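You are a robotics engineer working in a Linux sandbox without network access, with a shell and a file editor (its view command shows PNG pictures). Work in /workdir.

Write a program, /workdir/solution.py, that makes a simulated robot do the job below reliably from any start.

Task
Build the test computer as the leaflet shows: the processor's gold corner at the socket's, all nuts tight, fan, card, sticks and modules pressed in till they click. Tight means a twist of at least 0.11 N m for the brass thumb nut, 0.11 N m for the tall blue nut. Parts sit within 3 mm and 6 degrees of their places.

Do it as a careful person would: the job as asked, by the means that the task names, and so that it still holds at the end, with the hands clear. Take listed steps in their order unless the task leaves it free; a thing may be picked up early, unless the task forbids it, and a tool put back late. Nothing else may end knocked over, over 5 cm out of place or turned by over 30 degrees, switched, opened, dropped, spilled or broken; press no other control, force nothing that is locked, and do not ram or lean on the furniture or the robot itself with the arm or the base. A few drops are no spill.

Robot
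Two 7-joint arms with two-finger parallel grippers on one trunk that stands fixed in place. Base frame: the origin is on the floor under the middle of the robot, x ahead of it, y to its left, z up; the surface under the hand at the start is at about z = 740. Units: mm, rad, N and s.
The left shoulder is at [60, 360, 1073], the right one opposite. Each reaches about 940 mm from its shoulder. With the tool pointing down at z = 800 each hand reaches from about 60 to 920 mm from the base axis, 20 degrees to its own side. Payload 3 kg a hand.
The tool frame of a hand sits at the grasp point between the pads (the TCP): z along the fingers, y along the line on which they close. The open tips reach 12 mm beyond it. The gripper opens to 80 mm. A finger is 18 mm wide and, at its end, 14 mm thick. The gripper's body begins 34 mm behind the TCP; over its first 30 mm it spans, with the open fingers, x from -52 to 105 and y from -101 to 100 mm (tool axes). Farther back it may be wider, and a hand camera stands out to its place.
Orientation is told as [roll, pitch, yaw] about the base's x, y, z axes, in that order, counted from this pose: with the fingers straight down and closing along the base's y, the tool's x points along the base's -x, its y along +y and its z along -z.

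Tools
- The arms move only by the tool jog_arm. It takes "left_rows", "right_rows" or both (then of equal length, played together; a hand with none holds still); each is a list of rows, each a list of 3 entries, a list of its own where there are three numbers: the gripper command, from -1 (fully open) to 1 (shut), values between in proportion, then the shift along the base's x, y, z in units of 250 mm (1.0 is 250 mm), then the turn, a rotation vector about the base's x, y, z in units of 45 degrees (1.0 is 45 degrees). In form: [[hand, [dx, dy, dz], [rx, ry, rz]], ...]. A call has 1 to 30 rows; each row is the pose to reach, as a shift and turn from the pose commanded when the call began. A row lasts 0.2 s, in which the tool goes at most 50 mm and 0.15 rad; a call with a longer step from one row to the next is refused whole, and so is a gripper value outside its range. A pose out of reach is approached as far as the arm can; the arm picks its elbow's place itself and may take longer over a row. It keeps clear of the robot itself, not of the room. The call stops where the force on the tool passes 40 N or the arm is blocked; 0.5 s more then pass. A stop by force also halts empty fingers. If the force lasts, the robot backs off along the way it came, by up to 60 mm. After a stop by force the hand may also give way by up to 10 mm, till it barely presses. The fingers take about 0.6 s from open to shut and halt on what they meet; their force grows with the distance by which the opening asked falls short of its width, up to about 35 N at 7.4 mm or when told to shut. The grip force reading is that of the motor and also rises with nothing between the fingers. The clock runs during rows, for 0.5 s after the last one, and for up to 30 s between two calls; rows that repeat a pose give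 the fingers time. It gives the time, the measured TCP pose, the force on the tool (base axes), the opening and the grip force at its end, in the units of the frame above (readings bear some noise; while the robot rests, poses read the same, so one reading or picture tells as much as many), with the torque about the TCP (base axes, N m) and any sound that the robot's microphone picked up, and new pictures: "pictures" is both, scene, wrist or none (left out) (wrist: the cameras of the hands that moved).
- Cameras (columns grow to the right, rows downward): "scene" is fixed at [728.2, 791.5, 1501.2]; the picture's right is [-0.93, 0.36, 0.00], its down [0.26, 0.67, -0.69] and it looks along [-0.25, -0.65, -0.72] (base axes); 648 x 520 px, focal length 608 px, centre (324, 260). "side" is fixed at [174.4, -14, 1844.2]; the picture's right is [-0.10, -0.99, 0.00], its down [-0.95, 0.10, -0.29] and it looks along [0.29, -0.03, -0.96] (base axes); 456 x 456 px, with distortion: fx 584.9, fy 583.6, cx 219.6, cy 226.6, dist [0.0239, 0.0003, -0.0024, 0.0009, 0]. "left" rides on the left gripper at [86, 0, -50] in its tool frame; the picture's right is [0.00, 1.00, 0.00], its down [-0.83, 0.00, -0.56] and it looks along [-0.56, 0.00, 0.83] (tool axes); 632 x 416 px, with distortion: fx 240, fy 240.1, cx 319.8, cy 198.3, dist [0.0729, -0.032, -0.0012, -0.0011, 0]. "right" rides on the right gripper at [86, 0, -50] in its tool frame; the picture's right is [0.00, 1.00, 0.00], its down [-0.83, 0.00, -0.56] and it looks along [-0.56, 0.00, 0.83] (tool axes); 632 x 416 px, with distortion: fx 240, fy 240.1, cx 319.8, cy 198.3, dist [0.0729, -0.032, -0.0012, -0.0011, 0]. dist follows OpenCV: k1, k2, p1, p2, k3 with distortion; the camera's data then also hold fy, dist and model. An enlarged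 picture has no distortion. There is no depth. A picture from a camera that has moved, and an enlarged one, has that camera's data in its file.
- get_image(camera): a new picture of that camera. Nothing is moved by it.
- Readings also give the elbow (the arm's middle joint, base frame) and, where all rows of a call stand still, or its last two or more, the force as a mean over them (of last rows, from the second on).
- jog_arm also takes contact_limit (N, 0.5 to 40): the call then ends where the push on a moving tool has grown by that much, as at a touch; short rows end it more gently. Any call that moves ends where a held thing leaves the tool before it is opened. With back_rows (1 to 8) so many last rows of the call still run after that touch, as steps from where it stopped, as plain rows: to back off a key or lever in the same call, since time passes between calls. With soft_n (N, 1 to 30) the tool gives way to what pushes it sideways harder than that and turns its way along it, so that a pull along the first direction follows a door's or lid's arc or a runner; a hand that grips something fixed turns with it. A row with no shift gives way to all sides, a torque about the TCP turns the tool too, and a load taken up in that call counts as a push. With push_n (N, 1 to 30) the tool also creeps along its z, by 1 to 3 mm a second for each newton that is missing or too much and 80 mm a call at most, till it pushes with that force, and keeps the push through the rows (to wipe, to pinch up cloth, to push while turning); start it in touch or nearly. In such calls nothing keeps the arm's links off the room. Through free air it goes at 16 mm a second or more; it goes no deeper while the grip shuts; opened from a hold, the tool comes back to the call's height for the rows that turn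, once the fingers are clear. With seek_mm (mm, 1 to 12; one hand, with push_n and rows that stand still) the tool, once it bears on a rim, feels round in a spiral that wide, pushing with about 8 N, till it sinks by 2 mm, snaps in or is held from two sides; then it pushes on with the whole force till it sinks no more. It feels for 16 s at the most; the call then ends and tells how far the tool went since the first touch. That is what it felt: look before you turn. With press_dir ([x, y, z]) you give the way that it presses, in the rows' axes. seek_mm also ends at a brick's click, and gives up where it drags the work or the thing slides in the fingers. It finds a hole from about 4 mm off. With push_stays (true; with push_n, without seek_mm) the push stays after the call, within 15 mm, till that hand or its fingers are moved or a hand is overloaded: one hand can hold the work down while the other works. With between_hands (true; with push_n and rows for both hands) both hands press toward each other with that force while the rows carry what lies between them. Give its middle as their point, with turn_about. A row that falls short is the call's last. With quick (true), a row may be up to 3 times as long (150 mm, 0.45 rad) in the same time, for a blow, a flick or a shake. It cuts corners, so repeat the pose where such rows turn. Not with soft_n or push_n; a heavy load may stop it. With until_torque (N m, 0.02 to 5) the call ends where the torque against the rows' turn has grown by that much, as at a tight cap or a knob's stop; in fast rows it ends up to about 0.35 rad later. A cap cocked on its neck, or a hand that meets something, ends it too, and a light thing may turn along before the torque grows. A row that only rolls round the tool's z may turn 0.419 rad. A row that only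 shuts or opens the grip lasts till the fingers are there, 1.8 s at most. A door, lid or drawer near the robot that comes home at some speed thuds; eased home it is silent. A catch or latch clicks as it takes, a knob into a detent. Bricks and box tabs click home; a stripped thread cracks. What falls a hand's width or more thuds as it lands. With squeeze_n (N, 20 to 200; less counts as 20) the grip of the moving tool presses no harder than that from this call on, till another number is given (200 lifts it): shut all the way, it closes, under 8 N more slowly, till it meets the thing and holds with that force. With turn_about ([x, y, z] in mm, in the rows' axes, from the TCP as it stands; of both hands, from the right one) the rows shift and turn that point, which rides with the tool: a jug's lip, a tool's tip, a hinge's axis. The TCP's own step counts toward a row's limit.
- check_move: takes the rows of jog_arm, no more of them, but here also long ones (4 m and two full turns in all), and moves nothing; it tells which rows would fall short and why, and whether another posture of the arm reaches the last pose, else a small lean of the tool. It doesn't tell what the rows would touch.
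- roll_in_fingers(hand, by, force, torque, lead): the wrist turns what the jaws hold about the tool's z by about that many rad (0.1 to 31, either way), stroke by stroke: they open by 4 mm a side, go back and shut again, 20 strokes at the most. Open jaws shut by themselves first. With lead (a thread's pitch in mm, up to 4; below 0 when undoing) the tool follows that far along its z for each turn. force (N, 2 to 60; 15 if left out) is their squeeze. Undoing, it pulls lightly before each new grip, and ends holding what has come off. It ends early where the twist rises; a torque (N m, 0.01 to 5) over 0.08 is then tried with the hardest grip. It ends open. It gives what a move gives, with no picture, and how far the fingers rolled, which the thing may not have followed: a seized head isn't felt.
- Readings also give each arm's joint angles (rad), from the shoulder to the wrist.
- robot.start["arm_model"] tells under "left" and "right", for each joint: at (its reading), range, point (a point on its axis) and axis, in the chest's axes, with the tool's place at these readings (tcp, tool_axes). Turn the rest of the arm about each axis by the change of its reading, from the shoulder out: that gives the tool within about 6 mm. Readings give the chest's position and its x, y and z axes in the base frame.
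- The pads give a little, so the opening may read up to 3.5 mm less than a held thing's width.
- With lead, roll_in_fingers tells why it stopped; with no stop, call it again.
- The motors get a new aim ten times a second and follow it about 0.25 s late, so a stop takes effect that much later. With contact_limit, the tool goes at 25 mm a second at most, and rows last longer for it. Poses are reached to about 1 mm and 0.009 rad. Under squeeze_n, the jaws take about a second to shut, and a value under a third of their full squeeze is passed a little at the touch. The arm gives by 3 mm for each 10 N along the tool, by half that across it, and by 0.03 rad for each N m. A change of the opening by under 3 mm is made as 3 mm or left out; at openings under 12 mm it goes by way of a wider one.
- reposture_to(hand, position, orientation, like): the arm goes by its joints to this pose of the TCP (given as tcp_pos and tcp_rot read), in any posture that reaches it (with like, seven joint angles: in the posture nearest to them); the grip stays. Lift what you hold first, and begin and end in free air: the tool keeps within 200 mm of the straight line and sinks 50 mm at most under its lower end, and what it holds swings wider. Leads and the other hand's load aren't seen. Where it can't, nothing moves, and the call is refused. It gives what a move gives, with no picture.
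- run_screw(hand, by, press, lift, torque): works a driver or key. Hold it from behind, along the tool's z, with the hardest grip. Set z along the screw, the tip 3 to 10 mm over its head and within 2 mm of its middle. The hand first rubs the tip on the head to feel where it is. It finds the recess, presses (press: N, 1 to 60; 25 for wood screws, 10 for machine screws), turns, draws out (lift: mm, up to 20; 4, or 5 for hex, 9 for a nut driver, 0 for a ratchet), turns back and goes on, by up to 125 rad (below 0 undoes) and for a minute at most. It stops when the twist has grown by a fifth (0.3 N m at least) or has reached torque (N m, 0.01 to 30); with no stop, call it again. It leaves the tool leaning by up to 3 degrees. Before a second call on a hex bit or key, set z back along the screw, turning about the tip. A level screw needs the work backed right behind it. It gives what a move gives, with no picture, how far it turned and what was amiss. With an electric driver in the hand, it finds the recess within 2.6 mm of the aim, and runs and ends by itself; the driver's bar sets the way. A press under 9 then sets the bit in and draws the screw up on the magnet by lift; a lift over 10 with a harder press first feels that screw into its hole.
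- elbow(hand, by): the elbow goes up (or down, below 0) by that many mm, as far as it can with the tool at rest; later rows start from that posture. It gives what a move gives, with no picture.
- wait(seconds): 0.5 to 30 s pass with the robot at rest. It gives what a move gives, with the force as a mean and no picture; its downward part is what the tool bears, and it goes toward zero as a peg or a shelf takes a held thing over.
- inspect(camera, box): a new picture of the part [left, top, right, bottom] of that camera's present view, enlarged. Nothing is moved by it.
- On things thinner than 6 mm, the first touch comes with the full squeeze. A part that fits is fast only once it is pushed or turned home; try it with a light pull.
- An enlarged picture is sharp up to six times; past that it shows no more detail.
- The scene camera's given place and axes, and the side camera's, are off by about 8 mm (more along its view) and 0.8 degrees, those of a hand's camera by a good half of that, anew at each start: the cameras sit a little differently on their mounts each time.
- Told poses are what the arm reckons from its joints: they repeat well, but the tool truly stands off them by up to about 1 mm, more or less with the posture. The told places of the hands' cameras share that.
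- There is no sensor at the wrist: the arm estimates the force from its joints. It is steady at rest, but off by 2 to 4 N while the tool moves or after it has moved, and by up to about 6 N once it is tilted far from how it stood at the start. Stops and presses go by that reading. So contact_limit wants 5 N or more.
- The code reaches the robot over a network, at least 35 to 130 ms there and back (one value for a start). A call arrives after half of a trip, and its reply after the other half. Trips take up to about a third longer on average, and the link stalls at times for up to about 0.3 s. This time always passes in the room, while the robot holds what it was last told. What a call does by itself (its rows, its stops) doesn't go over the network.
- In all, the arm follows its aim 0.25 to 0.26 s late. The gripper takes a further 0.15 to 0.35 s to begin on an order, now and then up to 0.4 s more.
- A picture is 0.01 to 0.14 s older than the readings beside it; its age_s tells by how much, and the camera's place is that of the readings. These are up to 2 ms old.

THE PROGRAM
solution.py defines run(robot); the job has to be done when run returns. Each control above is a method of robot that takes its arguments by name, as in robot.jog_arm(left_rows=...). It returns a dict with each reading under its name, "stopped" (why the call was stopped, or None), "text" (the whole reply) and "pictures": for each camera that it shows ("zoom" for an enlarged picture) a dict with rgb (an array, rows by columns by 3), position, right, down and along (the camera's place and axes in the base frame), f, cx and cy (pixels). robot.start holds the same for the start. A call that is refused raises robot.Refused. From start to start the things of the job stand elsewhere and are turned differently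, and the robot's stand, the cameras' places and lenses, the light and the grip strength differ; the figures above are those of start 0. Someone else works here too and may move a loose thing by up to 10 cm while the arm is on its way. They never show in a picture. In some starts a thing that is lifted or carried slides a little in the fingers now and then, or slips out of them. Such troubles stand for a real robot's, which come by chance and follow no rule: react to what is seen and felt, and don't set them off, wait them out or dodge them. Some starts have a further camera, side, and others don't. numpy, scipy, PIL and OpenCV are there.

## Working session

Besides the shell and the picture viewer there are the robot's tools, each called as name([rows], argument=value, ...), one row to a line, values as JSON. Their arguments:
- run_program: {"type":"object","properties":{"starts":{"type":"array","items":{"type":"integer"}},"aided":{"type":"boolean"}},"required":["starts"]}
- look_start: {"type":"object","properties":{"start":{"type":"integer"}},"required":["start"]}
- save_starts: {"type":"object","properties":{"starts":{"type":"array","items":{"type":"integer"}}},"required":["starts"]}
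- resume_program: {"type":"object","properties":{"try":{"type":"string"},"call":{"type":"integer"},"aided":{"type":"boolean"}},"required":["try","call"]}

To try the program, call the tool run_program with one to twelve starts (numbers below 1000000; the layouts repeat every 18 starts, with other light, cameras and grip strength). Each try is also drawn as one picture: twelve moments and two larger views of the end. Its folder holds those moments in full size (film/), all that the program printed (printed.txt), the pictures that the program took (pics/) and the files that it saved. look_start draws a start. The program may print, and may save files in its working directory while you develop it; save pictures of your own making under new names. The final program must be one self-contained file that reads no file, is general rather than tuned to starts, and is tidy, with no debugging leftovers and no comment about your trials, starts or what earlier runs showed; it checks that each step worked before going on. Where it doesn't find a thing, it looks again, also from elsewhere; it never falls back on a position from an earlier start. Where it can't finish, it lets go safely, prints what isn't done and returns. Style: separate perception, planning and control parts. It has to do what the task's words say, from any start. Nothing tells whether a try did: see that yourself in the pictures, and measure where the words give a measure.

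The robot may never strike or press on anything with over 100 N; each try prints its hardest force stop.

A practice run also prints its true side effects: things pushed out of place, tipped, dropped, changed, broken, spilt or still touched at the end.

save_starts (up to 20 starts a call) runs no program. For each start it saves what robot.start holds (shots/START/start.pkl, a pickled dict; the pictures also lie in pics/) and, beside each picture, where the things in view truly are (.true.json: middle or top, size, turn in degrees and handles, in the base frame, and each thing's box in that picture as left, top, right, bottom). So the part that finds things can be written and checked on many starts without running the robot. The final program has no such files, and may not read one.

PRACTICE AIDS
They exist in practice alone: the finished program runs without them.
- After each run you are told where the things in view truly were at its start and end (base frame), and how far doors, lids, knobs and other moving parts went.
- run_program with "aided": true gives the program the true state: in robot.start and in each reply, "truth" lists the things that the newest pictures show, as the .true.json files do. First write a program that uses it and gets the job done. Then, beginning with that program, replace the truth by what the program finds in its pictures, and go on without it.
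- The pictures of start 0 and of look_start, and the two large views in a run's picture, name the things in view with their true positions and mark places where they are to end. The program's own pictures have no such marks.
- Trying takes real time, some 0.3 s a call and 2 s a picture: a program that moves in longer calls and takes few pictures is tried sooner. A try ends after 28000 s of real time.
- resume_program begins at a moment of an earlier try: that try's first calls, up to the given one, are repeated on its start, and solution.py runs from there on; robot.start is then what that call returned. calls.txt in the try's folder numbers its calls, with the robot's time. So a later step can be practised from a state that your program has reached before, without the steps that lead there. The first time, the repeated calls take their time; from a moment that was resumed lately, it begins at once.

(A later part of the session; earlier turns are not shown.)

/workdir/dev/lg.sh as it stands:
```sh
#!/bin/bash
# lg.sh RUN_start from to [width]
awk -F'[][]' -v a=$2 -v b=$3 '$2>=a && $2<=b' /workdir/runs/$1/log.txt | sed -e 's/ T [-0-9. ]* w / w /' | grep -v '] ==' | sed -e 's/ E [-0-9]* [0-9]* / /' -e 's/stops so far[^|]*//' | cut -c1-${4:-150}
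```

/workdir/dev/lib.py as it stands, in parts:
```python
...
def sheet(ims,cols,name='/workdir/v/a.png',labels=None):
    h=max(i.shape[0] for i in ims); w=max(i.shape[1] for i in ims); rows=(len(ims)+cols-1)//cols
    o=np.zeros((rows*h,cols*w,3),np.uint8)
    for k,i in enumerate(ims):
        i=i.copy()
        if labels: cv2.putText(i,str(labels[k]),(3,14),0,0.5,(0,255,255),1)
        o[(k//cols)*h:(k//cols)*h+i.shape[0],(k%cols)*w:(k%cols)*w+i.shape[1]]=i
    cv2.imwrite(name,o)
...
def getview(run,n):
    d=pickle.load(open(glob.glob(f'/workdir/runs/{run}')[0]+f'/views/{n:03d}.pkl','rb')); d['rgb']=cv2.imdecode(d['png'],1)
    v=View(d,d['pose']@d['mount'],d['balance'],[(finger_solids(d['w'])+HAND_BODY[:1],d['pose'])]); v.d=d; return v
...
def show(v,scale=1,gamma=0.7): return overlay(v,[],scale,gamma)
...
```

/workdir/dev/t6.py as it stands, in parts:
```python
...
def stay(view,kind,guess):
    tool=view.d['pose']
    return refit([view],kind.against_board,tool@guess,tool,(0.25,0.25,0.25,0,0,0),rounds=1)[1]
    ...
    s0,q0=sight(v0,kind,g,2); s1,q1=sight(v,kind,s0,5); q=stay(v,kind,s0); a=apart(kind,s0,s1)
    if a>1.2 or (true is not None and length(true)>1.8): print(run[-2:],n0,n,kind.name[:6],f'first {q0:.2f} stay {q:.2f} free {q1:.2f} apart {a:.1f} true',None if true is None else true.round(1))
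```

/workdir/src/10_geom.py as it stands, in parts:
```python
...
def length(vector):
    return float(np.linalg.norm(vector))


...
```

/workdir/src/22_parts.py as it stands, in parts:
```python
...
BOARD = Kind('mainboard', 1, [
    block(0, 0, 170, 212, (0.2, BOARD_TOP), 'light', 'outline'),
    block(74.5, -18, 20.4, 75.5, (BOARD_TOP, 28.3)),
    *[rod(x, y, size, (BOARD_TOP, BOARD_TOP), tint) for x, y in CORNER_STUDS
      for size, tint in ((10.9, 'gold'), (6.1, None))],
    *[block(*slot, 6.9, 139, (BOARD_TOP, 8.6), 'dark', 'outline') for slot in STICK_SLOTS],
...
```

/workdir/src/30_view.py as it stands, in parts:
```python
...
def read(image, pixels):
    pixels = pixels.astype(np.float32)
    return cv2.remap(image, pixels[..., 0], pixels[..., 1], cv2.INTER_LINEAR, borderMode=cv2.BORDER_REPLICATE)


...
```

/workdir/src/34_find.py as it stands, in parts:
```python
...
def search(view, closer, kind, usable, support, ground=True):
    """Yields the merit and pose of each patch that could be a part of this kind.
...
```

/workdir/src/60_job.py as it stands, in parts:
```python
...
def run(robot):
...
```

run_program(starts=[98,99,100,101,102,103,104,105,106,107], aided=true)

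```text
start 98: the program ran to its end; ended at 297 s after 146 calls; force stops 0; side effects: none; picture: runs/025_start98/film.png
truly, at the start (base frame, mm): small mainboard middle [738.0, 298.0, 772.0], turned 93.0 degrees; orange board spacer middle [593.0, 97.0, 747.0], turned 107.0 degrees; orange board spacer middle [541.0, 351.0, 747.0], turned -45.0 degrees; orange board spacer middle [549.0, -62.0, 747.0], turned 50.0 degrees; small processor middle [674.0, -213.0, 757.0], turned -89.0 degrees; heat sink middle [574.0, -272.0, 755.0], turned 89.0 degrees; brass thumb nut middle [567.0, 227.0, 747.0], turned 164.0 degrees; brass thumb nut middle [524.0, 73.0, 747.0], turned -57.0 degrees; brass thumb nut middle [582.0, -121.0, 747.0], turned -98.0 degrees; brass thumb nut middle [599.0, -71.0, 747.0], turned 38.0 degrees; tall blue nut middle [538.0, -131.0, 749.0], turned -118.0 degrees; tall blue nut middle [598.0, -181.0, 749.0], turned 18.0 degrees; white sink fan middle [665.0, -310.0, 752.0], turned -88.0 degrees; blue memory stick middle [817.0, -335.0, 762.0], turned -90.0 degrees; blue memory stick middle [775.0, -335.0, 762.0], turned -90.0 degrees; green network card middle [775.0, -202.0, 776.0], turned -90.0 degrees
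truly, at the end (base frame, mm): small mainboard middle [738.0, 298.0, 772.0], turned 93.0 degrees; orange board spacer middle [801.0, -116.0, 775.0], turned -13.0 degrees; orange board spacer middle [597.0, 282.0, 746.0], turned -111.0 degrees; orange board spacer middle [801.0, 76.0, 775.0], turned 156.0 degrees; small processor middle [674.0, -213.0, 757.0], turned -89.0 degrees; heat sink middle [574.0, -272.0, 755.0], turned 89.0 degrees; brass thumb nut middle [569.0, 14.0, 747.0], turned 120.0 degrees; brass thumb nut middle [524.0, 73.0, 747.0], turned -57.0 degrees; brass thumb nut middle [582.0, -121.0, 747.0], turned -98.0 degrees; brass thumb nut middle [599.0, -71.0, 747.0], turned 38.0 degrees; tall blue nut middle [538.0, -131.0, 749.0], turned -118.0 degrees; tall blue nut middle [598.0, -181.0, 749.0], turned 18.0 degrees; white sink fan middle [665.0, -310.0, 752.0], turned -88.0 degrees; blue memory stick middle [817.0, -335.0, 762.0], turned -90.0 degrees; blue memory stick middle [775.0, -335.0, 762.0], turned -90.0 degrees; green network card middle [775.0, -202.0, 776.0], turned -90.0 degrees
Trouble: the spacer slipped out of the fingers.
Trouble: no spacer can be brought to its place.
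Trouble: no spacer can be brought to its place.
Trouble: no spacer can be brought to its place.
Trouble: no spacer can be brought to its place.
Trouble: no spacer can be brought to its place.
Trouble: no spacer can be brought to its place.
Trouble: no spacer can be brought to its place.
Trouble: no spacer can be brought to its place.
Trouble: no spacer can be brought to its place.
Trouble: no spacer can be brought to its place.
Trouble: no spacer can be brought to its place.
Stopped: the spacer does not get to its place.
Not done: spacer, spacer, mainboard, brass nut, brass nut, brass nut, brass nut, processor, heat sink, blue nut, blue nut, fan, memory stick, memory stick, network card, red module, purple module, yellow module

start 99: the program ran to its end; ended at 1573 s after 809 calls; force stops 0; side effects: none; picture: runs/025_start99/film.png
truly, at the start (base frame, mm): small mainboard middle [581.0, 295.0, 772.0], turned -154.0 degrees; orange board spacer middle [459.0, 115.0, 747.0], turned 20.0 degrees; orange board spacer middle [525.0, 176.0, 747.0], turned 105.0 degrees; orange board spacer middle [534.0, 126.0, 747.0], turned 18.0 degrees; small processor middle [575.0, -260.0, 757.0], turned -88.0 degrees; heat sink middle [468.0, -356.0, 755.0], turned 79.0 degrees; brass thumb nut middle [480.0, 39.0, 747.0], turned -42.0 degrees; brass thumb nut middle [471.0, -85.0, 747.0], turned -22.0 degrees; brass thumb nut middle [526.0, 83.0, 747.0], turned -105.0 degrees; brass thumb nut middle [494.0, -26.0, 747.0], turned -169.0 degrees; tall blue nut middle [460.0, -129.0, 749.0], turned 179.0 degrees; tall blue nut middle [474.0, -216.0, 749.0], turned -159.0 degrees; white sink fan middle [571.0, -326.0, 752.0], turned -93.0 degrees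; blue memory stick middle [717.0, -385.0, 762.0], turned -90.0 degrees; blue memory stick middle [675.0, -385.0, 762.0], turned -90.0 degrees; green network card middle [675.0, -252.0, 776.0], turned -90.0 degrees
truly, at the end (base frame, mm): small mainboard middle [625.0, -71.0, 797.0], turned -90.0 degrees; orange board spacer middle [548.0, -167.0, 775.0], turned -38.0 degrees; orange board spacer middle [700.0, -168.0, 775.0], turned -25.0 degrees; orange board spacer middle [549.0, 26.0, 775.0], turned 44.0 degrees; orange board spacer middle [702.0, 25.0, 775.0], turned -43.0 degrees; small processor middle [625.0, -89.0, 790.0], turned -90.0 degrees; heat sink middle [625.0, -90.0, 808.0], turned 90.0 degrees; brass thumb nut middle [700.0, -167.0, 791.0], turned -137.0 degrees; brass thumb nut middle [548.0, -166.0, 791.0], turned -16.0 degrees; brass thumb nut middle [701.0, 25.0, 791.0], turned -92.0 degrees; brass thumb nut middle [549.0, 26.0, 791.0], turned 85.0 degrees; tall blue nut middle [626.0, -39.0, 817.0], turned 40.0 degrees; tall blue nut middle [625.0, -139.0, 817.0], turned -46.0 degrees; white sink fan middle [625.0, -90.0, 827.0], turned 0.0 degrees; blue memory stick middle [579.0, -88.0, 803.0], turned -90.0 degrees; blue memory stick middle [671.0, -89.0, 803.0], turned -90.0 degrees
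The computer is built.

start 100: the program ran to its end; ended at 225 s after 139 calls; force stops 0; side effects: none; picture: runs/025_start100/film.png
truly, at the start (base frame, mm): small mainboard middle [740.0, 210.0, 772.0], turned -2.0 degrees; orange board spacer middle [597.0, 26.0, 747.0], turned 100.0 degrees; orange board spacer middle [626.0, 264.0, 747.0], turned -132.0 degrees; orange board spacer middle [611.0, 70.0, 747.0], turned -154.0 degrees; orange board spacer middle [553.0, -62.0, 747.0], turned 94.0 degrees; small processor middle [673.0, -310.0, 757.0], turned -90.0 degrees; heat sink middle [558.0, -427.0, 755.0], turned 90.0 degrees; brass thumb nut middle [683.0, 43.0, 747.0], turned -144.0 degrees; brass thumb nut middle [546.0, -130.0, 747.0], turned 20.0 degrees; brass thumb nut middle [602.0, -32.0, 747.0], turned -5.0 degrees; brass thumb nut middle [590.0, -177.0, 747.0], turned 93.0 degrees; tall blue nut middle [538.0, -187.0, 749.0], turned 66.0 degrees; tall blue nut middle [587.0, -312.0, 749.0], turned -8.0 degrees; white sink fan middle [671.0, -378.0, 752.0], turned -90.0 degrees; blue memory stick middle [817.0, -435.0, 762.0], turned -90.0 degrees; blue memory stick middle [775.0, -435.0, 762.0], turned -90.0 degrees
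truly, at the end (base frame, mm): small mainboard middle [741.0, 215.0, 775.0], turned -2.0 degrees; orange board spacer middle [801.0, -216.0, 775.0], turned 25.0 degrees; orange board spacer middle [626.0, 264.0, 747.0], turned -132.0 degrees; orange board spacer middle [801.0, -24.0, 775.0], turned 130.0 degrees; orange board spacer middle [649.0, -24.0, 775.0], turned 123.0 degrees; small processor middle [673.0, -310.0, 757.0], turned -90.0 degrees; heat sink middle [558.0, -427.0, 755.0], turned 90.0 degrees; brass thumb nut middle [683.0, 43.0, 747.0], turned -144.0 degrees; brass thumb nut middle [546.0, -130.0, 747.0], turned 20.0 degrees; brass thumb nut middle [602.0, -32.0, 747.0], turned -5.0 degrees; brass thumb nut middle [590.0, -177.0, 747.0], turned 93.0 degrees; tall blue nut middle [538.0, -187.0, 749.0], turned 66.0 degrees; tall blue nut middle [587.0, -312.0, 749.0], turned -8.0 degrees; white sink fan middle [671.0, -378.0, 752.0], turned -90.0 degrees; blue memory stick middle [817.0, -435.0, 762.0], turned -90.0 degrees; blue memory stick middle [775.0, -435.0, 762.0], turned -90.0 degrees
Trouble: the fingers met something at the spacer.
Trouble: no spacer can be brought to its place.
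Trouble: no spacer can be brought to its place.
Trouble: no spacer can be brought to its place.
Trouble: no spacer can be brought to its place.
Trouble: no spacer can be brought to its place.
Trouble: no spacer can be brought to its place.
Trouble: no spacer can be brought to its place.
Trouble: no spacer can be brought to its place.
Trouble: no spacer can be brought to its place.
Trouble: no spacer can be brought to its place.
Trouble: no spacer can be brought to its place.
Stopped: the spacer does not get to its place.
Not done: spacer, mainboard, brass nut, brass nut, brass nut, brass nut, processor, heat sink, blue nut, blue nut, fan, memory stick, memory stick, network card, red module, purple module, yellow module

start 101: the program ran to its end; ended at 1404 s after 757 calls; force stops 0; side effects: none; picture: runs/025_start101/film.png
truly, at the start (base frame, mm): small mainboard middle [537.0, 365.0, 772.0], turned 129.0 degrees; orange board spacer middle [492.0, 453.0, 747.0], turned 11.0 degrees; orange board spacer middle [713.0, 328.0, 747.0], turned 4.0 degrees; orange board spacer middle [440.0, 237.0, 747.0], turned -129.0 degrees; small processor middle [522.0, -161.0, 757.0], turned -92.0 degrees; heat sink middle [473.0, -421.0, 755.0], turned 8.0 degrees; brass thumb nut middle [480.0, 211.0, 747.0], turned 128.0 degrees; brass thumb nut middle [400.0, 48.0, 747.0], turned -63.0 degrees; brass thumb nut middle [455.0, 85.0, 747.0], turned 59.0 degrees; brass thumb nut middle [389.0, -2.0, 747.0], turned 168.0 degrees; tall blue nut middle [447.0, 31.0, 755.0], turned -85.0 degrees; tall blue nut middle [390.0, -49.0, 749.0], turned -151.0 degrees; white sink fan middle [492.0, -238.0, 752.0], turned -109.0 degrees; blue memory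 stick middle [667.0, -285.0, 762.0], turned -90.0 degrees; blue memory stick middle [625.0, -285.0, 762.0], turned -90.0 degrees; green network card middle [625.0, -152.0, 776.0], turned -90.0 degrees
truly, at the end (base frame, mm): small mainboard middle [574.0, 28.0, 797.0], turned -90.0 degrees; orange board spacer middle [498.0, 124.0, 775.0], turned -38.0 degrees; orange board spacer middle [499.0, -68.0, 775.0], turned -78.0 degrees; orange board spacer middle [651.0, -67.0, 775.0], turned 4.0 degrees; orange board spacer middle [650.0, 125.0, 775.0], turned -39.0 degrees; small processor middle [574.0, 10.0, 790.0], turned -90.0 degrees; heat sink middle [574.0, 10.0, 808.0], turned 90.0 degrees; brass thumb nut middle [649.0, 125.0, 791.0], turned 86.0 degrees; brass thumb nut middle [498.0, -68.0, 791.0], turned -138.0 degrees; brass thumb nut middle [497.0, 124.0, 791.0], turned -8.0 degrees; brass thumb nut middle [650.0, -67.0, 791.0], turned 130.0 degrees; tall blue nut middle [575.0, -40.0, 817.0], turned -80.0 degrees; tall blue nut middle [574.0, 60.0, 817.0], turned -40.0 degrees; white sink fan middle [574.0, 10.0, 827.0], turned 1.0 degrees; blue memory stick middle [620.0, 11.0, 803.0], turned -90.0 degrees; blue memory stick middle [528.0, 10.0, 803.0], turned -90.0 degrees
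The computer is built.

start 102: the program ran to its end; ended at 1533 s after 828 calls; force stops 0; side effects: none; picture: runs/025_start102/film.png
truly, at the start (base frame, mm): small mainboard middle [619.0, 321.0, 772.0], turned 77.0 degrees; orange board spacer middle [482.0, 307.0, 747.0], turned 35.0 degrees; orange board spacer middle [536.0, 162.0, 747.0], turned -15.0 degrees; small processor middle [623.0, -210.0, 757.0], turned -90.0 degrees; heat sink middle [508.0, -360.0, 755.0], turned -79.0 degrees; brass thumb nut middle [499.0, 139.0, 747.0], turned 99.0 degrees; brass thumb nut middle [606.0, 152.0, 747.0], turned -164.0 degrees; brass thumb nut middle [504.0, 4.0, 747.0], turned -166.0 degrees; brass thumb nut middle [506.0, 63.0, 747.0], turned 50.0 degrees; tall blue nut middle [556.0, -30.0, 749.0], turned 75.0 degrees; tall blue nut middle [530.0, -157.0, 749.0], turned -57.0 degrees; white sink fan middle [623.0, -296.0, 752.0], turned -95.0 degrees; blue memory stick middle [767.0, -335.0, 762.0], turned -90.0 degrees; blue memory stick middle [725.0, -335.0, 762.0], turned -90.0 degrees; green network card middle [725.0, -202.0, 776.0], turned -90.0 degrees; yellow power module middle [673.0, -370.0, 764.0], turned -90.0 degrees
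truly, at the end (base frame, mm): small mainboard middle [677.0, -21.0, 797.0], turned -90.0 degrees; orange board spacer middle [754.0, -116.0, 775.0], turned 141.0 degrees; orange board spacer middle [752.0, 76.0, 775.0], turned 46.0 degrees; orange board spacer middle [602.0, -117.0, 775.0], turned -97.0 degrees; small processor middle [677.0, -39.0, 790.0], turned -90.0 degrees; heat sink middle [678.0, -39.0, 808.0], turned -90.0 degrees; brass thumb nut middle [601.0, -117.0, 791.0], turned 60.0 degrees; brass thumb nut middle [752.0, 76.0, 791.0], turned 171.0 degrees; brass thumb nut middle [600.0, 75.0, 791.0], turned 125.0 degrees; brass thumb nut middle [753.0, -116.0, 791.0], turned 19.0 degrees; tall blue nut middle [677.0, 11.0, 817.0], turned 48.0 degrees; tall blue nut middle [678.0, -89.0, 817.0], turned -78.0 degrees; white sink fan middle [678.0, -39.0, 827.0], turned 0.0 degrees; blue memory stick middle [723.0, -38.0, 803.0], turned -90.0 degrees; blue memory stick middle [631.0, -39.0, 803.0], turned -90.0 degrees; green network card middle [677.0, 53.0, 817.0], turned -90.0 degrees
Trouble: the mainboard slipped out of the fingers.
Trouble: the heat sink slipped out of the fingers.
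The computer is built.

start 103: the program ran to its end; ended at 1517 s after 799 calls; force stops 2, the hardest at 40 N; side effects: none; picture: runs/025_start103/film.png
truly, at the start (base frame, mm): small mainboard middle [541.0, 238.0, 769.0], turned -176.0 degrees; orange board spacer middle [467.0, 395.0, 747.0], turned -27.0 degrees; orange board spacer middle [421.0, 15.0, 747.0], turned -25.0 degrees; orange board spacer middle [632.0, 146.0, 747.0], turned 59.0 degrees; orange board spacer middle [485.0, 132.0, 747.0], turned 85.0 degrees; small processor middle [573.0, -210.0, 757.0], turned -90.0 degrees; heat sink middle [466.0, -242.0, 755.0], turned 73.0 degrees; brass thumb nut middle [509.0, 67.0, 747.0], turned -8.0 degrees; brass thumb nut middle [465.0, 60.0, 747.0], turned -41.0 degrees; brass thumb nut middle [504.0, -18.0, 747.0], turned -91.0 degrees; brass thumb nut middle [489.0, -131.0, 747.0], turned -132.0 degrees; tall blue nut middle [456.0, -76.0, 749.0], turned 110.0 degrees; tall blue nut middle [443.0, -134.0, 749.0], turned 1.0 degrees; white sink fan middle [564.0, -337.0, 752.0], turned 106.0 degrees; blue memory stick middle [717.0, -335.0, 762.0], turned -90.0 degrees; blue memory stick middle [675.0, -335.0, 762.0], turned -90.0 degrees
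truly, at the end (base frame, mm): small mainboard middle [618.0, -16.0, 797.0], turned -91.0 degrees; orange board spacer middle [693.0, -113.0, 775.0], turned 154.0 degrees; orange board spacer middle [696.0, 79.0, 775.0], turned 20.0 degrees; orange board spacer middle [542.0, -112.0, 775.0], turned 43.0 degrees; orange board spacer middle [544.0, 81.0, 775.0], turned 84.0 degrees; small processor middle [618.0, -34.0, 790.0], turned -91.0 degrees; heat sink middle [619.0, -35.0, 808.0], turned 89.0 degrees; brass thumb nut middle [693.0, -113.0, 791.0], turned -1.0 degrees; brass thumb nut middle [696.0, 79.0, 791.0], turned -94.0 degrees; brass thumb nut middle [544.0, 81.0, 791.0], turned -40.0 degrees; brass thumb nut middle [541.0, -111.0, 791.0], turned -118.0 degrees; tall blue nut middle [617.0, -84.0, 817.0], turned 31.0 degrees; tall blue nut middle [619.0, 16.0, 817.0], turned 9.0 degrees; white sink fan middle [619.0, -35.0, 827.0], turned 89.0 degrees; blue memory stick middle [664.0, -35.0, 803.0], turned -91.0 degrees; blue memory stick middle [572.0, -33.0, 803.0], turned -91.0 degrees
Trouble: jog_arm was refused: row 1 steps farther than a row can; nothing moved.
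Trouble: reposture_to was refused: it found no way there; nothing moved.
The computer is built.

start 104: the program ran to its end; ended at 1582 s after 828 calls; force stops 0; side effects: none; picture: runs/025_start104/film.png
truly, at the start (base frame, mm): small mainboard middle [745.0, 339.0, 770.0], turned 86.0 degrees; orange board spacer middle [615.0, 377.0, 747.0], turned -92.0 degrees; orange board spacer middle [592.0, 342.0, 747.0], turned -109.0 degrees; orange board spacer middle [540.0, 183.0, 747.0], turned 52.0 degrees; orange board spacer middle [576.0, 407.0, 747.0], turned 39.0 degrees; small processor middle [673.0, -210.0, 757.0], turned -90.0 degrees; heat sink middle [564.0, -420.0, 755.0], turned 9.0 degrees; brass thumb nut middle [557.0, 25.0, 747.0], turned -159.0 degrees; brass thumb nut middle [601.0, 66.0, 747.0], turned -155.0 degrees; brass thumb nut middle [600.0, -4.0, 747.0], turned -127.0 degrees; brass thumb nut middle [539.0, -70.0, 747.0], turned 134.0 degrees; tall blue nut middle [601.0, -60.0, 749.0], turned 175.0 degrees; tall blue nut middle [585.0, -193.0, 749.0], turned 107.0 degrees; white sink fan middle [675.0, -305.0, 752.0], turned -84.0 degrees; blue memory stick middle [817.0, -335.0, 762.0], turned -90.0 degrees; blue memory stick middle [775.0, -335.0, 762.0], turned -90.0 degrees
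truly, at the end (base frame, mm): small mainboard middle [724.0, -19.0, 797.0], turned -91.0 degrees; orange board spacer middle [650.0, 78.0, 775.0], turned -172.0 degrees; orange board spacer middle [802.0, 75.0, 775.0], turned 10.0 degrees; orange board spacer middle [797.0, -117.0, 775.0], turned -24.0 degrees; orange board spacer middle [646.0, -113.0, 775.0], turned -8.0 degrees; small processor middle [724.0, -36.0, 790.0], turned -91.0 degrees; heat sink middle [724.0, -37.0, 808.0], turned 89.0 degrees; brass thumb nut middle [650.0, 79.0, 791.0], turned -158.0 degrees; brass thumb nut middle [797.0, -117.0, 791.0], turned -142.0 degrees; brass thumb nut middle [645.0, -113.0, 791.0], turned -77.0 degrees; brass thumb nut middle [802.0, 75.0, 791.0], turned 147.0 degrees; tall blue nut middle [723.0, -87.0, 817.0], turned -106.0 degrees; tall blue nut middle [725.0, 13.0, 817.0], turned -100.0 degrees; white sink fan middle [724.0, -37.0, 827.0], turned -2.0 degrees; blue memory stick middle [678.0, -36.0, 803.0], turned -91.0 degrees; blue memory stick middle [770.0, -38.0, 803.0], turned -91.0 degrees
Trouble: the fingers did not get the spacer.
Trouble: the spacer is not where it was.
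Trouble: the right hand did not arrive: out of reach.
The computer is built.

start 105: the program ran to its end; ended at 1448 s after 780 calls; force stops 0; side effects: none; picture: runs/025_start105/film.png
truly, at the start (base frame, mm): small mainboard middle [536.0, 302.0, 768.0], turned -101.0 degrees; orange board spacer middle [552.0, 213.0, 747.0], turned -83.0 degrees; orange board spacer middle [752.0, 157.0, 747.0], turned 110.0 degrees; orange board spacer middle [705.0, 130.0, 747.0], turned 149.0 degrees; small processor middle [623.0, -210.0, 757.0], turned -90.0 degrees; heat sink middle [510.0, -349.0, 755.0], turned 92.0 degrees; brass thumb nut middle [558.0, -40.0, 747.0], turned 71.0 degrees; brass thumb nut middle [631.0, 136.0, 747.0], turned 21.0 degrees; brass thumb nut middle [492.0, 57.0, 747.0], turned 66.0 degrees; brass thumb nut middle [510.0, 1.0, 747.0], turned 180.0 degrees; tall blue nut middle [555.0, 29.0, 755.0], turned -61.0 degrees; tall blue nut middle [498.0, -76.0, 749.0], turned -1.0 degrees; white sink fan middle [604.0, -310.0, 752.0], turned 51.0 degrees; blue memory stick middle [767.0, -335.0, 762.0], turned -90.0 degrees; blue memory stick middle [725.0, -335.0, 762.0], turned -90.0 degrees; green network card middle [725.0, -202.0, 776.0], turned -90.0 degrees
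truly, at the end (base frame, mm): small mainboard middle [674.0, -18.0, 797.0], turned -91.0 degrees; orange board spacer middle [598.0, -114.0, 775.0], turned -14.0 degrees; orange board spacer middle [599.0, 78.0, 775.0], turned -144.0 degrees; orange board spacer middle [749.0, -115.0, 775.0], turned 110.0 degrees; orange board spacer middle [750.0, 77.0, 775.0], turned -152.0 degrees; small processor middle [673.0, -36.0, 790.0], turned -91.0 degrees; heat sink middle [674.0, -37.0, 808.0], turned 89.0 degrees; brass thumb nut middle [598.0, 78.0, 791.0], turned 131.0 degrees; brass thumb nut middle [750.0, 77.0, 791.0], turned 33.0 degrees; brass thumb nut middle [597.0, -114.0, 791.0], turned 119.0 degrees; brass thumb nut middle [749.0, -115.0, 791.0], turned 100.0 degrees; tall blue nut middle [674.0, 14.0, 817.0], turned -27.0 degrees; tall blue nut middle [673.0, -86.0, 817.0], turned -70.0 degrees; white sink fan middle [674.0, -37.0, 827.0], turned 89.0 degrees; blue memory stick middle [627.0, -36.0, 803.0], turned -91.0 degrees; blue memory stick middle [719.0, -36.0, 803.0], turned -91.0 degrees
Trouble: the brass nut slipped out of the fingers.
Trouble: the brass nut is not where it was.
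Trouble: no yellow module can be brought to its place.
Trouble: no yellow module can be brought to its place.
Trouble: no yellow module can be brought to its place.
Trouble: no yellow module can be brought to its place.
Trouble: no yellow module can be brought to its place.
Trouble: no yellow module can be brought to its place.
Trouble: no yellow module can be brought to its place.
Trouble: no yellow module can be brought to its place.
Trouble: no yellow module can be brought to its place.
Trouble: no yellow module can be brought to its place.
Trouble: no yellow module can be brought to its place.
Trouble: no yellow module can be brought to its place.
Stopped: the yellow module does not get to its place.
Not done: yellow module

start 106: the program ran to its end; ended at 1477 s after 765 calls; force stops 0; side effects: none; picture: runs/025_start106/film.png
truly, at the start (base frame, mm): small mainboard middle [541.0, 478.0, 765.0], turned -44.0 degrees; orange board spacer middle [447.0, 398.0, 747.0], turned 107.0 degrees; orange board spacer middle [417.0, 127.0, 747.0], turned -61.0 degrees; orange board spacer middle [680.0, 253.0, 747.0], turned 24.0 degrees; orange board spacer middle [560.0, 178.0, 747.0], turned -10.0 degrees; small processor middle [523.0, -160.0, 757.0], turned -90.0 degrees; heat sink middle [444.0, -196.0, 755.0], turned -84.0 degrees; brass thumb nut middle [502.0, 179.0, 747.0], turned -34.0 degrees; brass thumb nut middle [456.0, 75.0, 747.0], turned -94.0 degrees; brass thumb nut middle [398.0, 39.0, 747.0], turned -110.0 degrees; brass thumb nut middle [407.0, -15.0, 747.0], turned -102.0 degrees; tall blue nut middle [392.0, -78.0, 749.0], turned 131.0 degrees; tall blue nut middle [456.0, -86.0, 749.0], turned 151.0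 degrees; white sink fan middle [525.0, -265.0, 752.0], turned -95.0 degrees; blue memory stick middle [667.0, -285.0, 762.0], turned -90.0 degrees; blue memory stick middle [625.0, -285.0, 762.0], turned -90.0 degrees
truly, at the end (base frame, mm): small mainboard middle [576.0, 33.0, 797.0], turned -91.0 degrees; orange board spacer middle [498.0, -61.0, 775.0], turned 32.0 degrees; orange board spacer middle [653.0, 128.0, 775.0], turned -18.0 degrees; orange board spacer middle [501.0, 130.0, 775.0], turned -7.0 degrees; orange board spacer middle [649.0, -64.0, 775.0], turned 5.0 degrees; small processor middle [575.0, 15.0, 790.0], turned -91.0 degrees; heat sink middle [575.0, 15.0, 808.0], turned -91.0 degrees; brass thumb nut middle [497.0, -62.0, 791.0], turned -86.0 degrees; brass thumb nut middle [500.0, 130.0, 791.0], turned -177.0 degrees; brass thumb nut middle [652.0, 128.0, 791.0], turned -149.0 degrees; brass thumb nut middle [649.0, -64.0, 791.0], turned -139.0 degrees; tall blue nut middle [574.0, -35.0, 817.0], turned 0.0 degrees; tall blue nut middle [576.0, 65.0, 817.0], turned -15.0 degrees; white sink fan middle [575.0, 15.0, 827.0], turned -1.0 degrees; blue memory stick middle [621.0, 15.0, 803.0], turned -91.0 degrees; blue memory stick middle [529.0, 16.0, 803.0], turned -91.0 degrees
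The computer is built.

start 107: the program ran to its end; ended at 1319 s after 682 calls; force stops 0; side effects: none; picture: runs/025_start107/film.png
truly, at the start (base frame, mm): small mainboard middle [617.0, 428.0, 768.0], turned 145.0 degrees; orange board spacer middle [642.0, 190.0, 747.0], turned -166.0 degrees; orange board spacer middle [476.0, 325.0, 747.0], turned 133.0 degrees; orange board spacer middle [552.0, 347.0, 747.0], turned 119.0 degrees; orange board spacer middle [559.0, 169.0, 747.0], turned -64.0 degrees; small processor middle [623.0, -160.0, 757.0], turned -90.0 degrees; heat sink middle [521.0, -254.0, 755.0], turned 100.0 degrees; brass thumb nut middle [499.0, 208.0, 747.0], turned 101.0 degrees; brass thumb nut middle [490.0, 87.0, 747.0], turned 169.0 degrees; brass thumb nut middle [495.0, -54.0, 747.0], turned -23.0 degrees; brass thumb nut middle [554.0, 93.0, 747.0], turned -55.0 degrees; tall blue nut middle [547.0, -29.0, 749.0], turned 113.0 degrees; tall blue nut middle [496.0, -149.0, 749.0], turned -131.0 degrees; white sink fan middle [612.0, -265.0, 752.0], turned -87.0 degrees; blue memory stick middle [767.0, -285.0, 762.0], turned -90.0 degrees; blue memory stick middle [725.0, -285.0, 762.0], turned -90.0 degrees
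truly, at the end (base frame, mm): small mainboard middle [676.0, 28.0, 797.0], turned -90.0 degrees; orange board spacer middle [752.0, 124.0, 775.0], turned -91.0 degrees; orange board spacer middle [599.0, -67.0, 775.0], turned 58.0 degrees; orange board spacer middle [601.0, 124.0, 775.0], turned 149.0 degrees; orange board spacer middle [751.0, -68.0, 775.0], turned -123.0 degrees; small processor middle [676.0, 11.0, 790.0], turned -90.0 degrees; heat sink middle [676.0, 10.0, 808.0], turned 90.0 degrees; brass thumb nut middle [600.0, 124.0, 791.0], turned 61.0 degrees; brass thumb nut middle [751.0, -68.0, 791.0], turned 101.0 degrees; brass thumb nut middle [752.0, 124.0, 791.0], turned 26.0 degrees; brass thumb nut middle [599.0, -68.0, 791.0], turned -150.0 degrees; tall blue nut middle [676.0, 60.0, 817.0], turned 59.0 degrees; tall blue nut middle [676.0, -40.0, 817.0], turned -69.0 degrees; white sink fan middle [676.0, 10.0, 827.0], turned 0.0 degrees; blue memory stick middle [630.0, 10.0, 803.0], turned -90.0 degrees; blue memory stick middle [722.0, 10.0, 803.0], turned -90.0 degrees
Trouble: the right hand did not arrive: out of reach.
Trouble: no red module can be brought to its place.
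Trouble: no red module can be brought to its place.
Trouble: no red module can be brought to its place.
Trouble: no red module can be brought to its place.
Trouble: no red module can be brought to its place.
Trouble: no red module can be brought to its place.
Trouble: no red module can be brought to its place.
Trouble: no red module can be brought to its place.
Trouble: no red module can be brought to its place.
Trouble: no red module can be brought to its place.
Trouble: no red module can be brought to its place.
Stopped: the red module does not get to its place.
Not done: red module, purple module, yellow module
```

```bash
cd /workdir; for s in 98 100 105 107; do echo "## $s"; grep -E "TRANSFER|TROUBLE| id |again" runs/025_start$s/log.txt | uniq | grep -B7 -m1 "can be brought" | cut -c1-125; done; grep -h END runs/025*/log.txt | tr '\n' ' '
```

```text
## 98
[107] TRANSFER spacer left 4.1 (540,352,753 y-15 p4) -> (647,75,791 y-45 p4) PLACE [ 0.2 0. 13. ]
[111] again v55 spacer True 0.86 d [ 1.3 -0.4 0. ] [0. 0. 0.]
[119] TROUBLE the spacer slipped out of the fingers
[124] id v58 spacer 0.9 [590.4 284.8 747. ] yaw -201 tilt 90
[124] TRANSFER brass nut left 1.0 (566,227,753 y-30 p4) -> (570,14,753 y-75 p4) ASIDE [ 0.1 0. 13.5]
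[127] again v59 brass nut True 0.73 d [2.5 0.1 0. ] [0. 0. 0.]
[142] again v62 brass nut True 0.73 d [ 0.3 -0.5 0. ] [0. 0. 0.]
[142] TROUBLE no spacer can be brought to its place
## 100
[88] TRANSFER spacer right 2.9 (596,26,753 y75 p0) -> (800,-216,791 y-0 p0) PLACE [ 0. 0. 13.]
[91] again v50 spacer True 0.88 d [ 0.4 -0.4 0. ] [0. 0. 0.]
[108] TRANSFER spacer right 2.9 (552,-62,753 y60 p4) -> (649,-24,791 y-270 p4) PLACE [ 0.2 0. 13. ]
[111] again v56 spacer True 0.87 d [1.2 0.4 0. ] [0. 0. 0.]
[128] TRANSFER spacer left 35.1 (622,265,757 y0 p-28) -> (649,-213,795 y-90 p-28) PLACE [-3.5 0. 16.6]
[132] again v62 spacer True 0.8 d [ 0.7 -1. 0. ] [0. 0. 0.]
[134] TROUBLE the fingers met something at the spacer
[135] TROUBLE no spacer can be brought to its place
## 105
[669] again v190 memory stick True 0.76 d [ 0.5 -0.6 0. ] [ 0. 0. -0.1]
[700] TRANSFER network card right 1.5 (726,-204,795 y0 p0) -> (675,56,839 y-0 p0) PLACE [ 0. 0. 50.]
[703] again v200 network card True 0.53 d [-1.3 -0.1 0. ] [ 0. 0. -0.]
[733] TRANSFER red module right 2.6 (616,-390,780 y0 p-4) -> (744,27,824 y-0 p-4) PLACE [ 0. 0. 35.]
[736] again v209 red module True 0.73 d [ 0. -0.4 0. ] [ 0. 0. -0.3]
[754] TRANSFER purple module right 0.4 (672,-290,792 y90 p0) -> (604,12,834 y90 p-0) PLACE [ 0. 0. 46.5]
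[757] again v215 purple module True 0.72 d [ 0.5 -0.7 0. ] [0. 0. 0.6]
[778] TROUBLE no yellow module can be brought to its place
## 107
[597] again v171 memory stick True 0.71 d [ 0.1 -0.7 0. ] [0. 0. 0.]
[625] TRANSFER network card right 2.2 (726,-154,795 y-0 p-4) -> (677,102,839 y-0 p-4) PLACE [ 0. 0. 50.]
[628] again v180 network card True 0.43 d [-1.1 0.1 0. ] [0. 0. 0.2]
[658] TRANSFER red module right 5.5 (617,-340,780 y0 p-8) -> (747,73,825 y-0 p-8) PLACE [ 0. 0. 35.]
[661] again v189 red module True 0.73 d [-0. -0.1 0. ] [ 0. 0. -0.5]
[675] TROUBLE the right hand did not arrive: out of reach
[680] id v193 red module 0.75 [ 596.8 -151.9 758.3] yaw -28 tilt 90
[680] TROUBLE no red module can be brought to its place
[139] END sim 225 real 445 cpu 118 [757] END sim 1404 real 2457 cpu 113 [828] END sim 1533 real 2700 cpu 120 [797] END sim 1517 real 2588 cpu 168 [828] END sim 1582 real 2750 cpu 127 [780] END sim 1448 real 2549 cpu 100 [765] END sim 1477 real 2629 cpu 210 [682] END sim 1319 real 2301 cpu 128 [146] END sim 297 real 750 cpu 386 [809] END sim 1573 real 2706 cpu 166 
```

```bash
cd /workdir; dev/lg.sh 025_start107 664 676 135 | grep -v "sight\|build"; echo; grep -n "yellow" runs/025_start105/log.txt | cut -c1-100 | head -4;  echo; grep -B2 -E "TROUBLE|REFUSED" runs/025_start103/log.txt | sed -e 's/ T [-0-9. ]* w / w /' | cut -c1-190; python3 - <<'EOF'
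exec(open('/workdir/dev/lib.py').read())
ims=[cv2.resize(show(getview(r,n)),None,fx=.6,fy=.6) for r,n in(('025_start98',57),('025_start100',62))]
sheet(ims,2)
EOF
```

```text
[664] r  3r g0  > 616.7 -340.4 779.5 | -0.2 -7.7 -0.1 | F -0 -1 1 w 18.1 
[667] r  4r g0  > 617.1 -340.4 795.8 | -0.2 -7.7 0.0 | F -0 -1 0 w 18.1 
[668] r  17r g0  > 746.3 73.4 861.3 | 0.0 -7.9 -0.6 | F -1 -0 -1 w 18.1 
[670] slid 5.0
[671] r  2r g0  > 746.9 72.6 861.1 | -0.2 -1.7 -0.6 | F -2 -0 -0 w 18.1 right hand out of reach, approached as far as the arm can: row 
[672] r  10r g0  > 598.5 -160.0 1009.2 | -0.2 -1.7 -0.6 | F -1 2 -1 w 18.1 
[673] r  28r g0 contact=6 > 599.2 -160.1 869.9 | -0.2 -1.7 -0.6 | F -0 -0 2 w 18.1 
[674] r  26r g0 contact=6 > 599.2 -160.0 779.5 | 0.2 -1.0 -0.5 | F -2 -0 1 w 18.1 row 20: TOUCH
[675] r  3r g26  > 599.3 -160.0 779.5 | 0.2 -1.0 -0.5 | F -2 -0 1 w 25.9 
[675] TROUBLE the right hand did not arrive: out of reach
[676] r  5r g26 contact=15 > 598.9 -160.3 824.0 | 0.1 -1.0 -0.5 | F -0 -0 -1 w 25.9 

17:[28] id v13 yellow module 0.69 [ 658. -445.7 746.5] yaw 37 tilt 90
719:[778] == yellow module 1 sim 1440 real 2540 cpu 96
720:[778] TROUBLE no yellow module can be brought to its place
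721:[778] == yellow module 1 sim 1440 real 2541 cpu 97

[271] r  30r g0  > 698.0 -115.8 806.9 | 0.0 -0.1 -64.3 | F -2 -6 -0 w 16.8 E -242 1244 
[272] r  30r g26  > 698.3 -109.2 807.0 | 0.0 0.1 -41.3 | F -1 0 -2 w 26.4 E -252 1243 
[272] REFUSED jog_arm was refused: row 1 steps farther than a row can; nothing moved
[273] r  3r g26  > 698.5 -109.7 806.9 | 0.0 0.1 -41.7 | F 0 -0 -2 w 26.4 E -252 1243 
[273] TROUBLE jog_arm was refused: row 1 steps farther than a row can; nothing moved
--
[759] r  4r g0  > 520.0 -492.3 771.3 | -0.4 41.8 118.9 | F 0 -4 0 w 49.3 E -351 1318 stops so far: 2, the hardest at 40 N
[760] r  13r g0  > 600.1 -160.0 1010.1 | 0.2 -0.1 113.4 | F 0 -2 -1 w 49.3 E -315 1373 stops so far: 2, the hardest at 40 N
[760] REFUSED reposture_to was refused: it found no way there; nothing moved
--
[767] r  6r g59  > 520.3 -491.9 820.2 | -0.1 41.8 118.8 | F 0 -2 -0 w 59.2 E -357 1348 stops so far: 2, the hardest at 40 N
[769] again v218 yellow module True 0.8 d [-0.1 -0. 0. ] [ 0. 0. -0.5]
[769] TROUBLE reposture_to was refused: it found no way there; nothing moved
```

View /workdir/v/a.png

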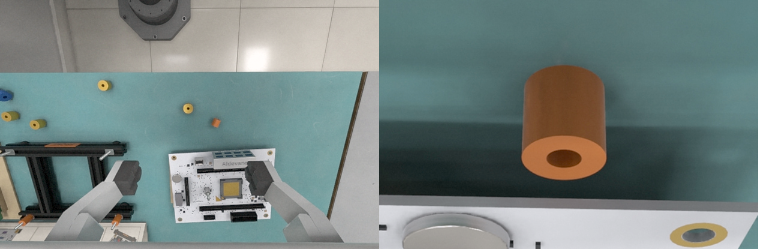

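```bash
cd /workdir; grep -h "^\[671\]" runs/025_start107/log.txt | cut -c100-420; dev/lg.sh 025_start103 255 271 120 | grep -v "sight\|build"; grep -m2 "force on the tool\|passed" runs/025_start103/log.txt | cut -c1-330; grep -B3 -h "did not arrive" runs/025_start104/log.txt | cut -c1-250
```

```text
072 right hand out of reach, approached as far as the arm can: row 2 (row 2: the arm is stretched; short by 2.0 mm and 0.105 rad)
[255] r  3r g0  > 698.4 -112.9 817.6 | 0.0 0.2 44.9 | F -1 -2 -1 w 17.7 
[256] r  7r g0 contact=6 > 698.6 -113.7 807.0 | 0.1 0.2 44.9 | F -1 -1 -1 w 17.7 row 6: TOUCH
[256] height brass nut 5.1 xy [ 0.3 -0.7]
[257] r  3r g26  > 697.9 -113.2 806.9 | 0.1 0.2 44.9 | F -1 -1 -1 w 26.7 
[258] r  6r g26  > 697.5 -112.9 871.7 | 0.1 0.2 44.9 | F -1 -0 -2 w 26.7 
[260] seated v94 brass nut 0.51 [-0.1 -0. 4.8 1.1 -0.4 -0. ]
[260] sweep 12.1 right 21.0 66 -64
[261] r  4r g26  > 699.1 -112.7 859.4 | -0.2 -0.1 66.1 | F -1 -2 -1 w 26.7 
[265] seated v97 brass nut 0.5 [ 0.4 -1.1 4.7 -0.9 -0.7 0. ]
[266] r  2r g26  > 697.9 -112.2 831.6 | -0.1 0.0 66.0 | F -1 -1 0 w 26.7 
[267] r  5r g26 contact=10 > 698.1 -113.1 809.5 | -0.1 0.0 66.0 | F -0 -1 -1 w 26.7 
[268] r  2r g0  > 698.3 -113.3 809.7 | -0.2 -0.1 66.3 | F 1 -2 -0 w 17.1 
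[269] r  30r g0  > 699.1 -113.6 808.8 | 0.3 0.1 22.6 | F 2 -3 -0 w 16.8 
[270] r  30r g0  > 699.2 -114.9 807.7 | 0.2 0.1 -20.8 | F 2 -6 -1 w 16.8 
[271] r  30r g0  > 698.0 -115.8 806.9 | 0.0 -0.1 -64.3 | F -2 -6 -0 w 16.8 
[468] l  6r g27 contact=10 > 428.6 -134.7 754.9 | -0.1 41.5 -178.4 | F 1 0 -1 T -0.13 -0.03 -0.11 w 26.7 E 151 1255 stops so far: 1, the hardest at 40 N | row 6: the force on the tool passed its limit at 40 N (the readings are from after the stop)
[755] r  6r g59 contact=10 > 519.7 -492.5 755.2 | -0.3 41.8 118.9 | F 0 -4 0 T 0.38 -0.14 0.30 w 59.2 E -349 1307 stops so far: 2, the hardest at 40 N | row 6: the force on the tool passed its limit at 40 N (the readings are from after the stop)
[713] height red module 9.1 xy [ 0.4 -0. ]
[714] r  10r g0 contact=6 > 672.1 -390.2 788.3 | 0.0 -6.7 1.8 | F -2 -1 0 T 0.05 -0.09 0.07 w 18.0 E -369 1284 row 2: TOUCH
[715] r  3r g26  > 672.1 -390.2 788.3 | 0.0 -6.7 1.8 | F -2 -1 0 T 0.06 -0.07 0.07 w 25.9 E -369 1284 
[715] TROUBLE the right hand did not arrive: out of reach
```

```bash
cd /workdir; grep -hE "sight.*red|slid" runs/025_start10[47]/log.txt | grep -B2 -A1 "slid" | grep -A1 red | cut -c1-100; grep -h -B1 "slid" runs/025*/log.txt | grep sight | grep -v mainboard | awk '{print $4,$5}' | cut -c1-7 | sort | uniq -c | tr '\n' ' '; python3 - <<'EOF'
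exec(open('/workdir/dev/lib.py').read())
ims=[]
for r in('025_start107','025_start104'):
    ns=[int(m[1]) for l in open(f'/workdir/runs/{r}/log.txt') for m in [re.search(r'sight v(\d+) red',l)] if m][:2]
    ims+=[cv2.resize(show(getview(r,n))[:,116:516],None,fx=.6,fy=.6) for n in ns]
sheet(ims,4)
EOF
```

```text
[703] sight v194 red module 0.63 [-3.8 -0.2 3.2 0. -3.2 -0. ]
[707] sight v195 red module 0.77 [ 4.7 0.1 -1.6 -0.5 -7.1 0. ]
[707] slid 5.8
[711] sight v196 red module 0.81 [ 3. -0.1 -1.6 0.1 -3.9 0. ]
[728] sight v200 red module 0.59 [-1. 0.2 0.2 0. 5.7 0.2]
[732] sight v201 red module 0.71 [ 1.1 -0.1 -0.6 -0.1 -1.1 -0.2]
[753] slid 6.0
--
[666] sight v190 red module 0.55 [-0.6 0.1 -0.1 0.3 -1.7 0.1]
[670] sight v191 red module 0.75 [ 2.8 -0. 1.5 0. -12.1 0. ]
[670] slid 5.0
      1 brass n       1 fan 0.7       3 memory        6 purple        2 red mod       1 yellow  
```

View /workdir/v/a.png

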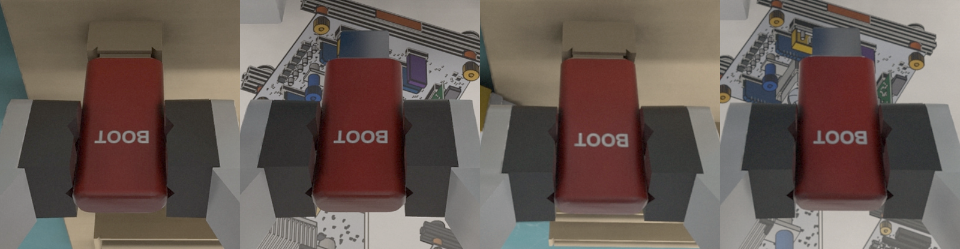

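```bash
cd /workdir; python3 - <<'EOF'
s=open('dev/t6.py').read()
a=s.index("    if a>1.2 or")
s=s[:a]+'''    if a>1.2 and kind is not BOARD: print(run[-2:],kind.name[:3],f'{q1-q:.2f},{stay(v0,kind,s0)-stay(v0,kind,s1):.2f} a{a:.0f}', '' if true is None else f't{length(true):.0f}',end=' | ')
'''
open('dev/t6.py','w').write(s)
EOF
python3 dev/t6.py 025 024 022_start78
```

```text
78 blu 0.18,0.12 a1 t1 | 78 blu 0.59,0.45 a4 t3 | 78 blu 0.71,0.53 a6 t5 | 78 blu 0.47,0.47 a3 t2 | 78 blu 0.03,0.03 a2 t1 | 78 blu 0.03,0.04 a2 t1 | 78 blu 0.63,0.55 a5 t5 | 90 bra 0.76,0.01 a2 t0 | 90 mem 0.00,0.03 a2 t0 | 90 red 0.01,0.06 a2  | 91 spa 0.86,0.88 a2 t2 | 91 mem 0.03,0.07 a4 t1 | 91 mem 0.04,0.07 a3 t1 | 91 mem 0.05,0.08 a3 t0 | 91 red 0.01,0.03 a1  | 91 pur 0.14,0.02 a10  | 91 pur 0.12,0.06 a11  | 92 blu -0.06,0.36 a6 t1 | 92 mem 0.03,0.06 a5 t1 | 92 mem 0.03,0.06 a5 t0 | 92 mem 0.03,-0.03 a3 t1 | 92 mem 0.02,-0.01 a2 t1 | 92 mem 0.02,-0.00 a4 t1 | 93 bra 0.71,0.01 a2 t1 | 93 mem 0.03,0.10 a6 t0 | 93 mem 0.03,0.04 a2 t1 | 93 mem 0.01,0.06 a4 t1 | 93 mem 0.03,0.03 a2 t1 | 93 net 0.00,0.01 a1 t0 | 93 red -0.07,0.03 a1  | 96 bra 0.75,0.04 a3 t1 | 01 mem 0.05,0.11 a5 t1 | 01 mem 0.09,0.12 a5 t0 | 01 pur 0.29,0.15 a4  | 01 pur 0.26,0.14 a4  | 02 spa 0.06,0.28 a6 t1 | 02 bra 0.77,0.78 a2 t2 | 02 mem 0.07,-0.02 a1 t1 | 02 mem 0.16,0.19 a5 t2 | 02 mem 0.15,0.21 a6 t2 | 02 red 0.10,0.13 a5  | 02 pur 0.44,0.10 a5  | 02 pur 0.37,0.14 a6  | 03 blu 0.07,0.09 a2 t0 | 03 mem 0.11,0.05 a8 t0 | 03 mem 0.14,-0.03 a4 t1 | 03 red 0.07,0.04 a4  | 03 pur 0.46,0.25 a7  | 03 pur 0.43,0.25 a6  | 03 yel 0.05,0.01 a2  | 04 mem 0.09,0.06 a3 t1 | 04 mem 0.13,0.02 a3 t0 | 04 red 0.10,-0.02 a4  | 04 red 0.19,-0.22 a10  | 04 red 0.01,0.03 a1  | 04 pur 0.40,0.19 a7  | 04 pur 0.39,0.29 a6  | 04 yel 0.12,-0.14 a7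  | 05 spa -0.15,0.27 a2 t2 | 05 blu 0.06,0.03 a2 t2 | 05 fan 0.63,0.59 a9 t10 | 05 fan 0.59,0.58 a9 t10 | 05 mem 0.32,0.31 a10 t4 | 05 mem 0.30,0.31 a10 t4 | 05 mem 0.29,0.32 a13 t5 | 05 mem 0.29,0.31 a11 t4 | 05 red 0.13,0.24 a5  | 05 pur 0.39,0.20 a3  | 05 pur 0.37,0.19 a3  | 06 blu 0.04,0.04 a3 t1 | 06 mem 0.01,0.06 a3 t1 | 06 mem 0.04,0.06 a3 t1 | 06 net 0.01,-0.00 a2  | 06 red 0.02,0.04 a2  | 06 pur 0.32,0.17 a5  | 06 pur 0.28,0.15 a5  | 07 spa 0.90,0.04 a2 t1 | 07 blu 0.00,0.06 a3 t1 | 07 blu 0.01,-0.03 a2 t0 | 07 mem 0.05,0.04 a5 t0 | 07 net 0.07,-0.08 a3  | 07 red 0.25,-0.07 a5  | 98 spa -0.14,0.52 a4 t0 | 99 mem 0.02,0.03 a5 t0 | 99 mem 0.03,0.01 a2 t0 | 99 red 0.08,0.05 a3  | 99 pur 0.14,0.08 a2  | 
```

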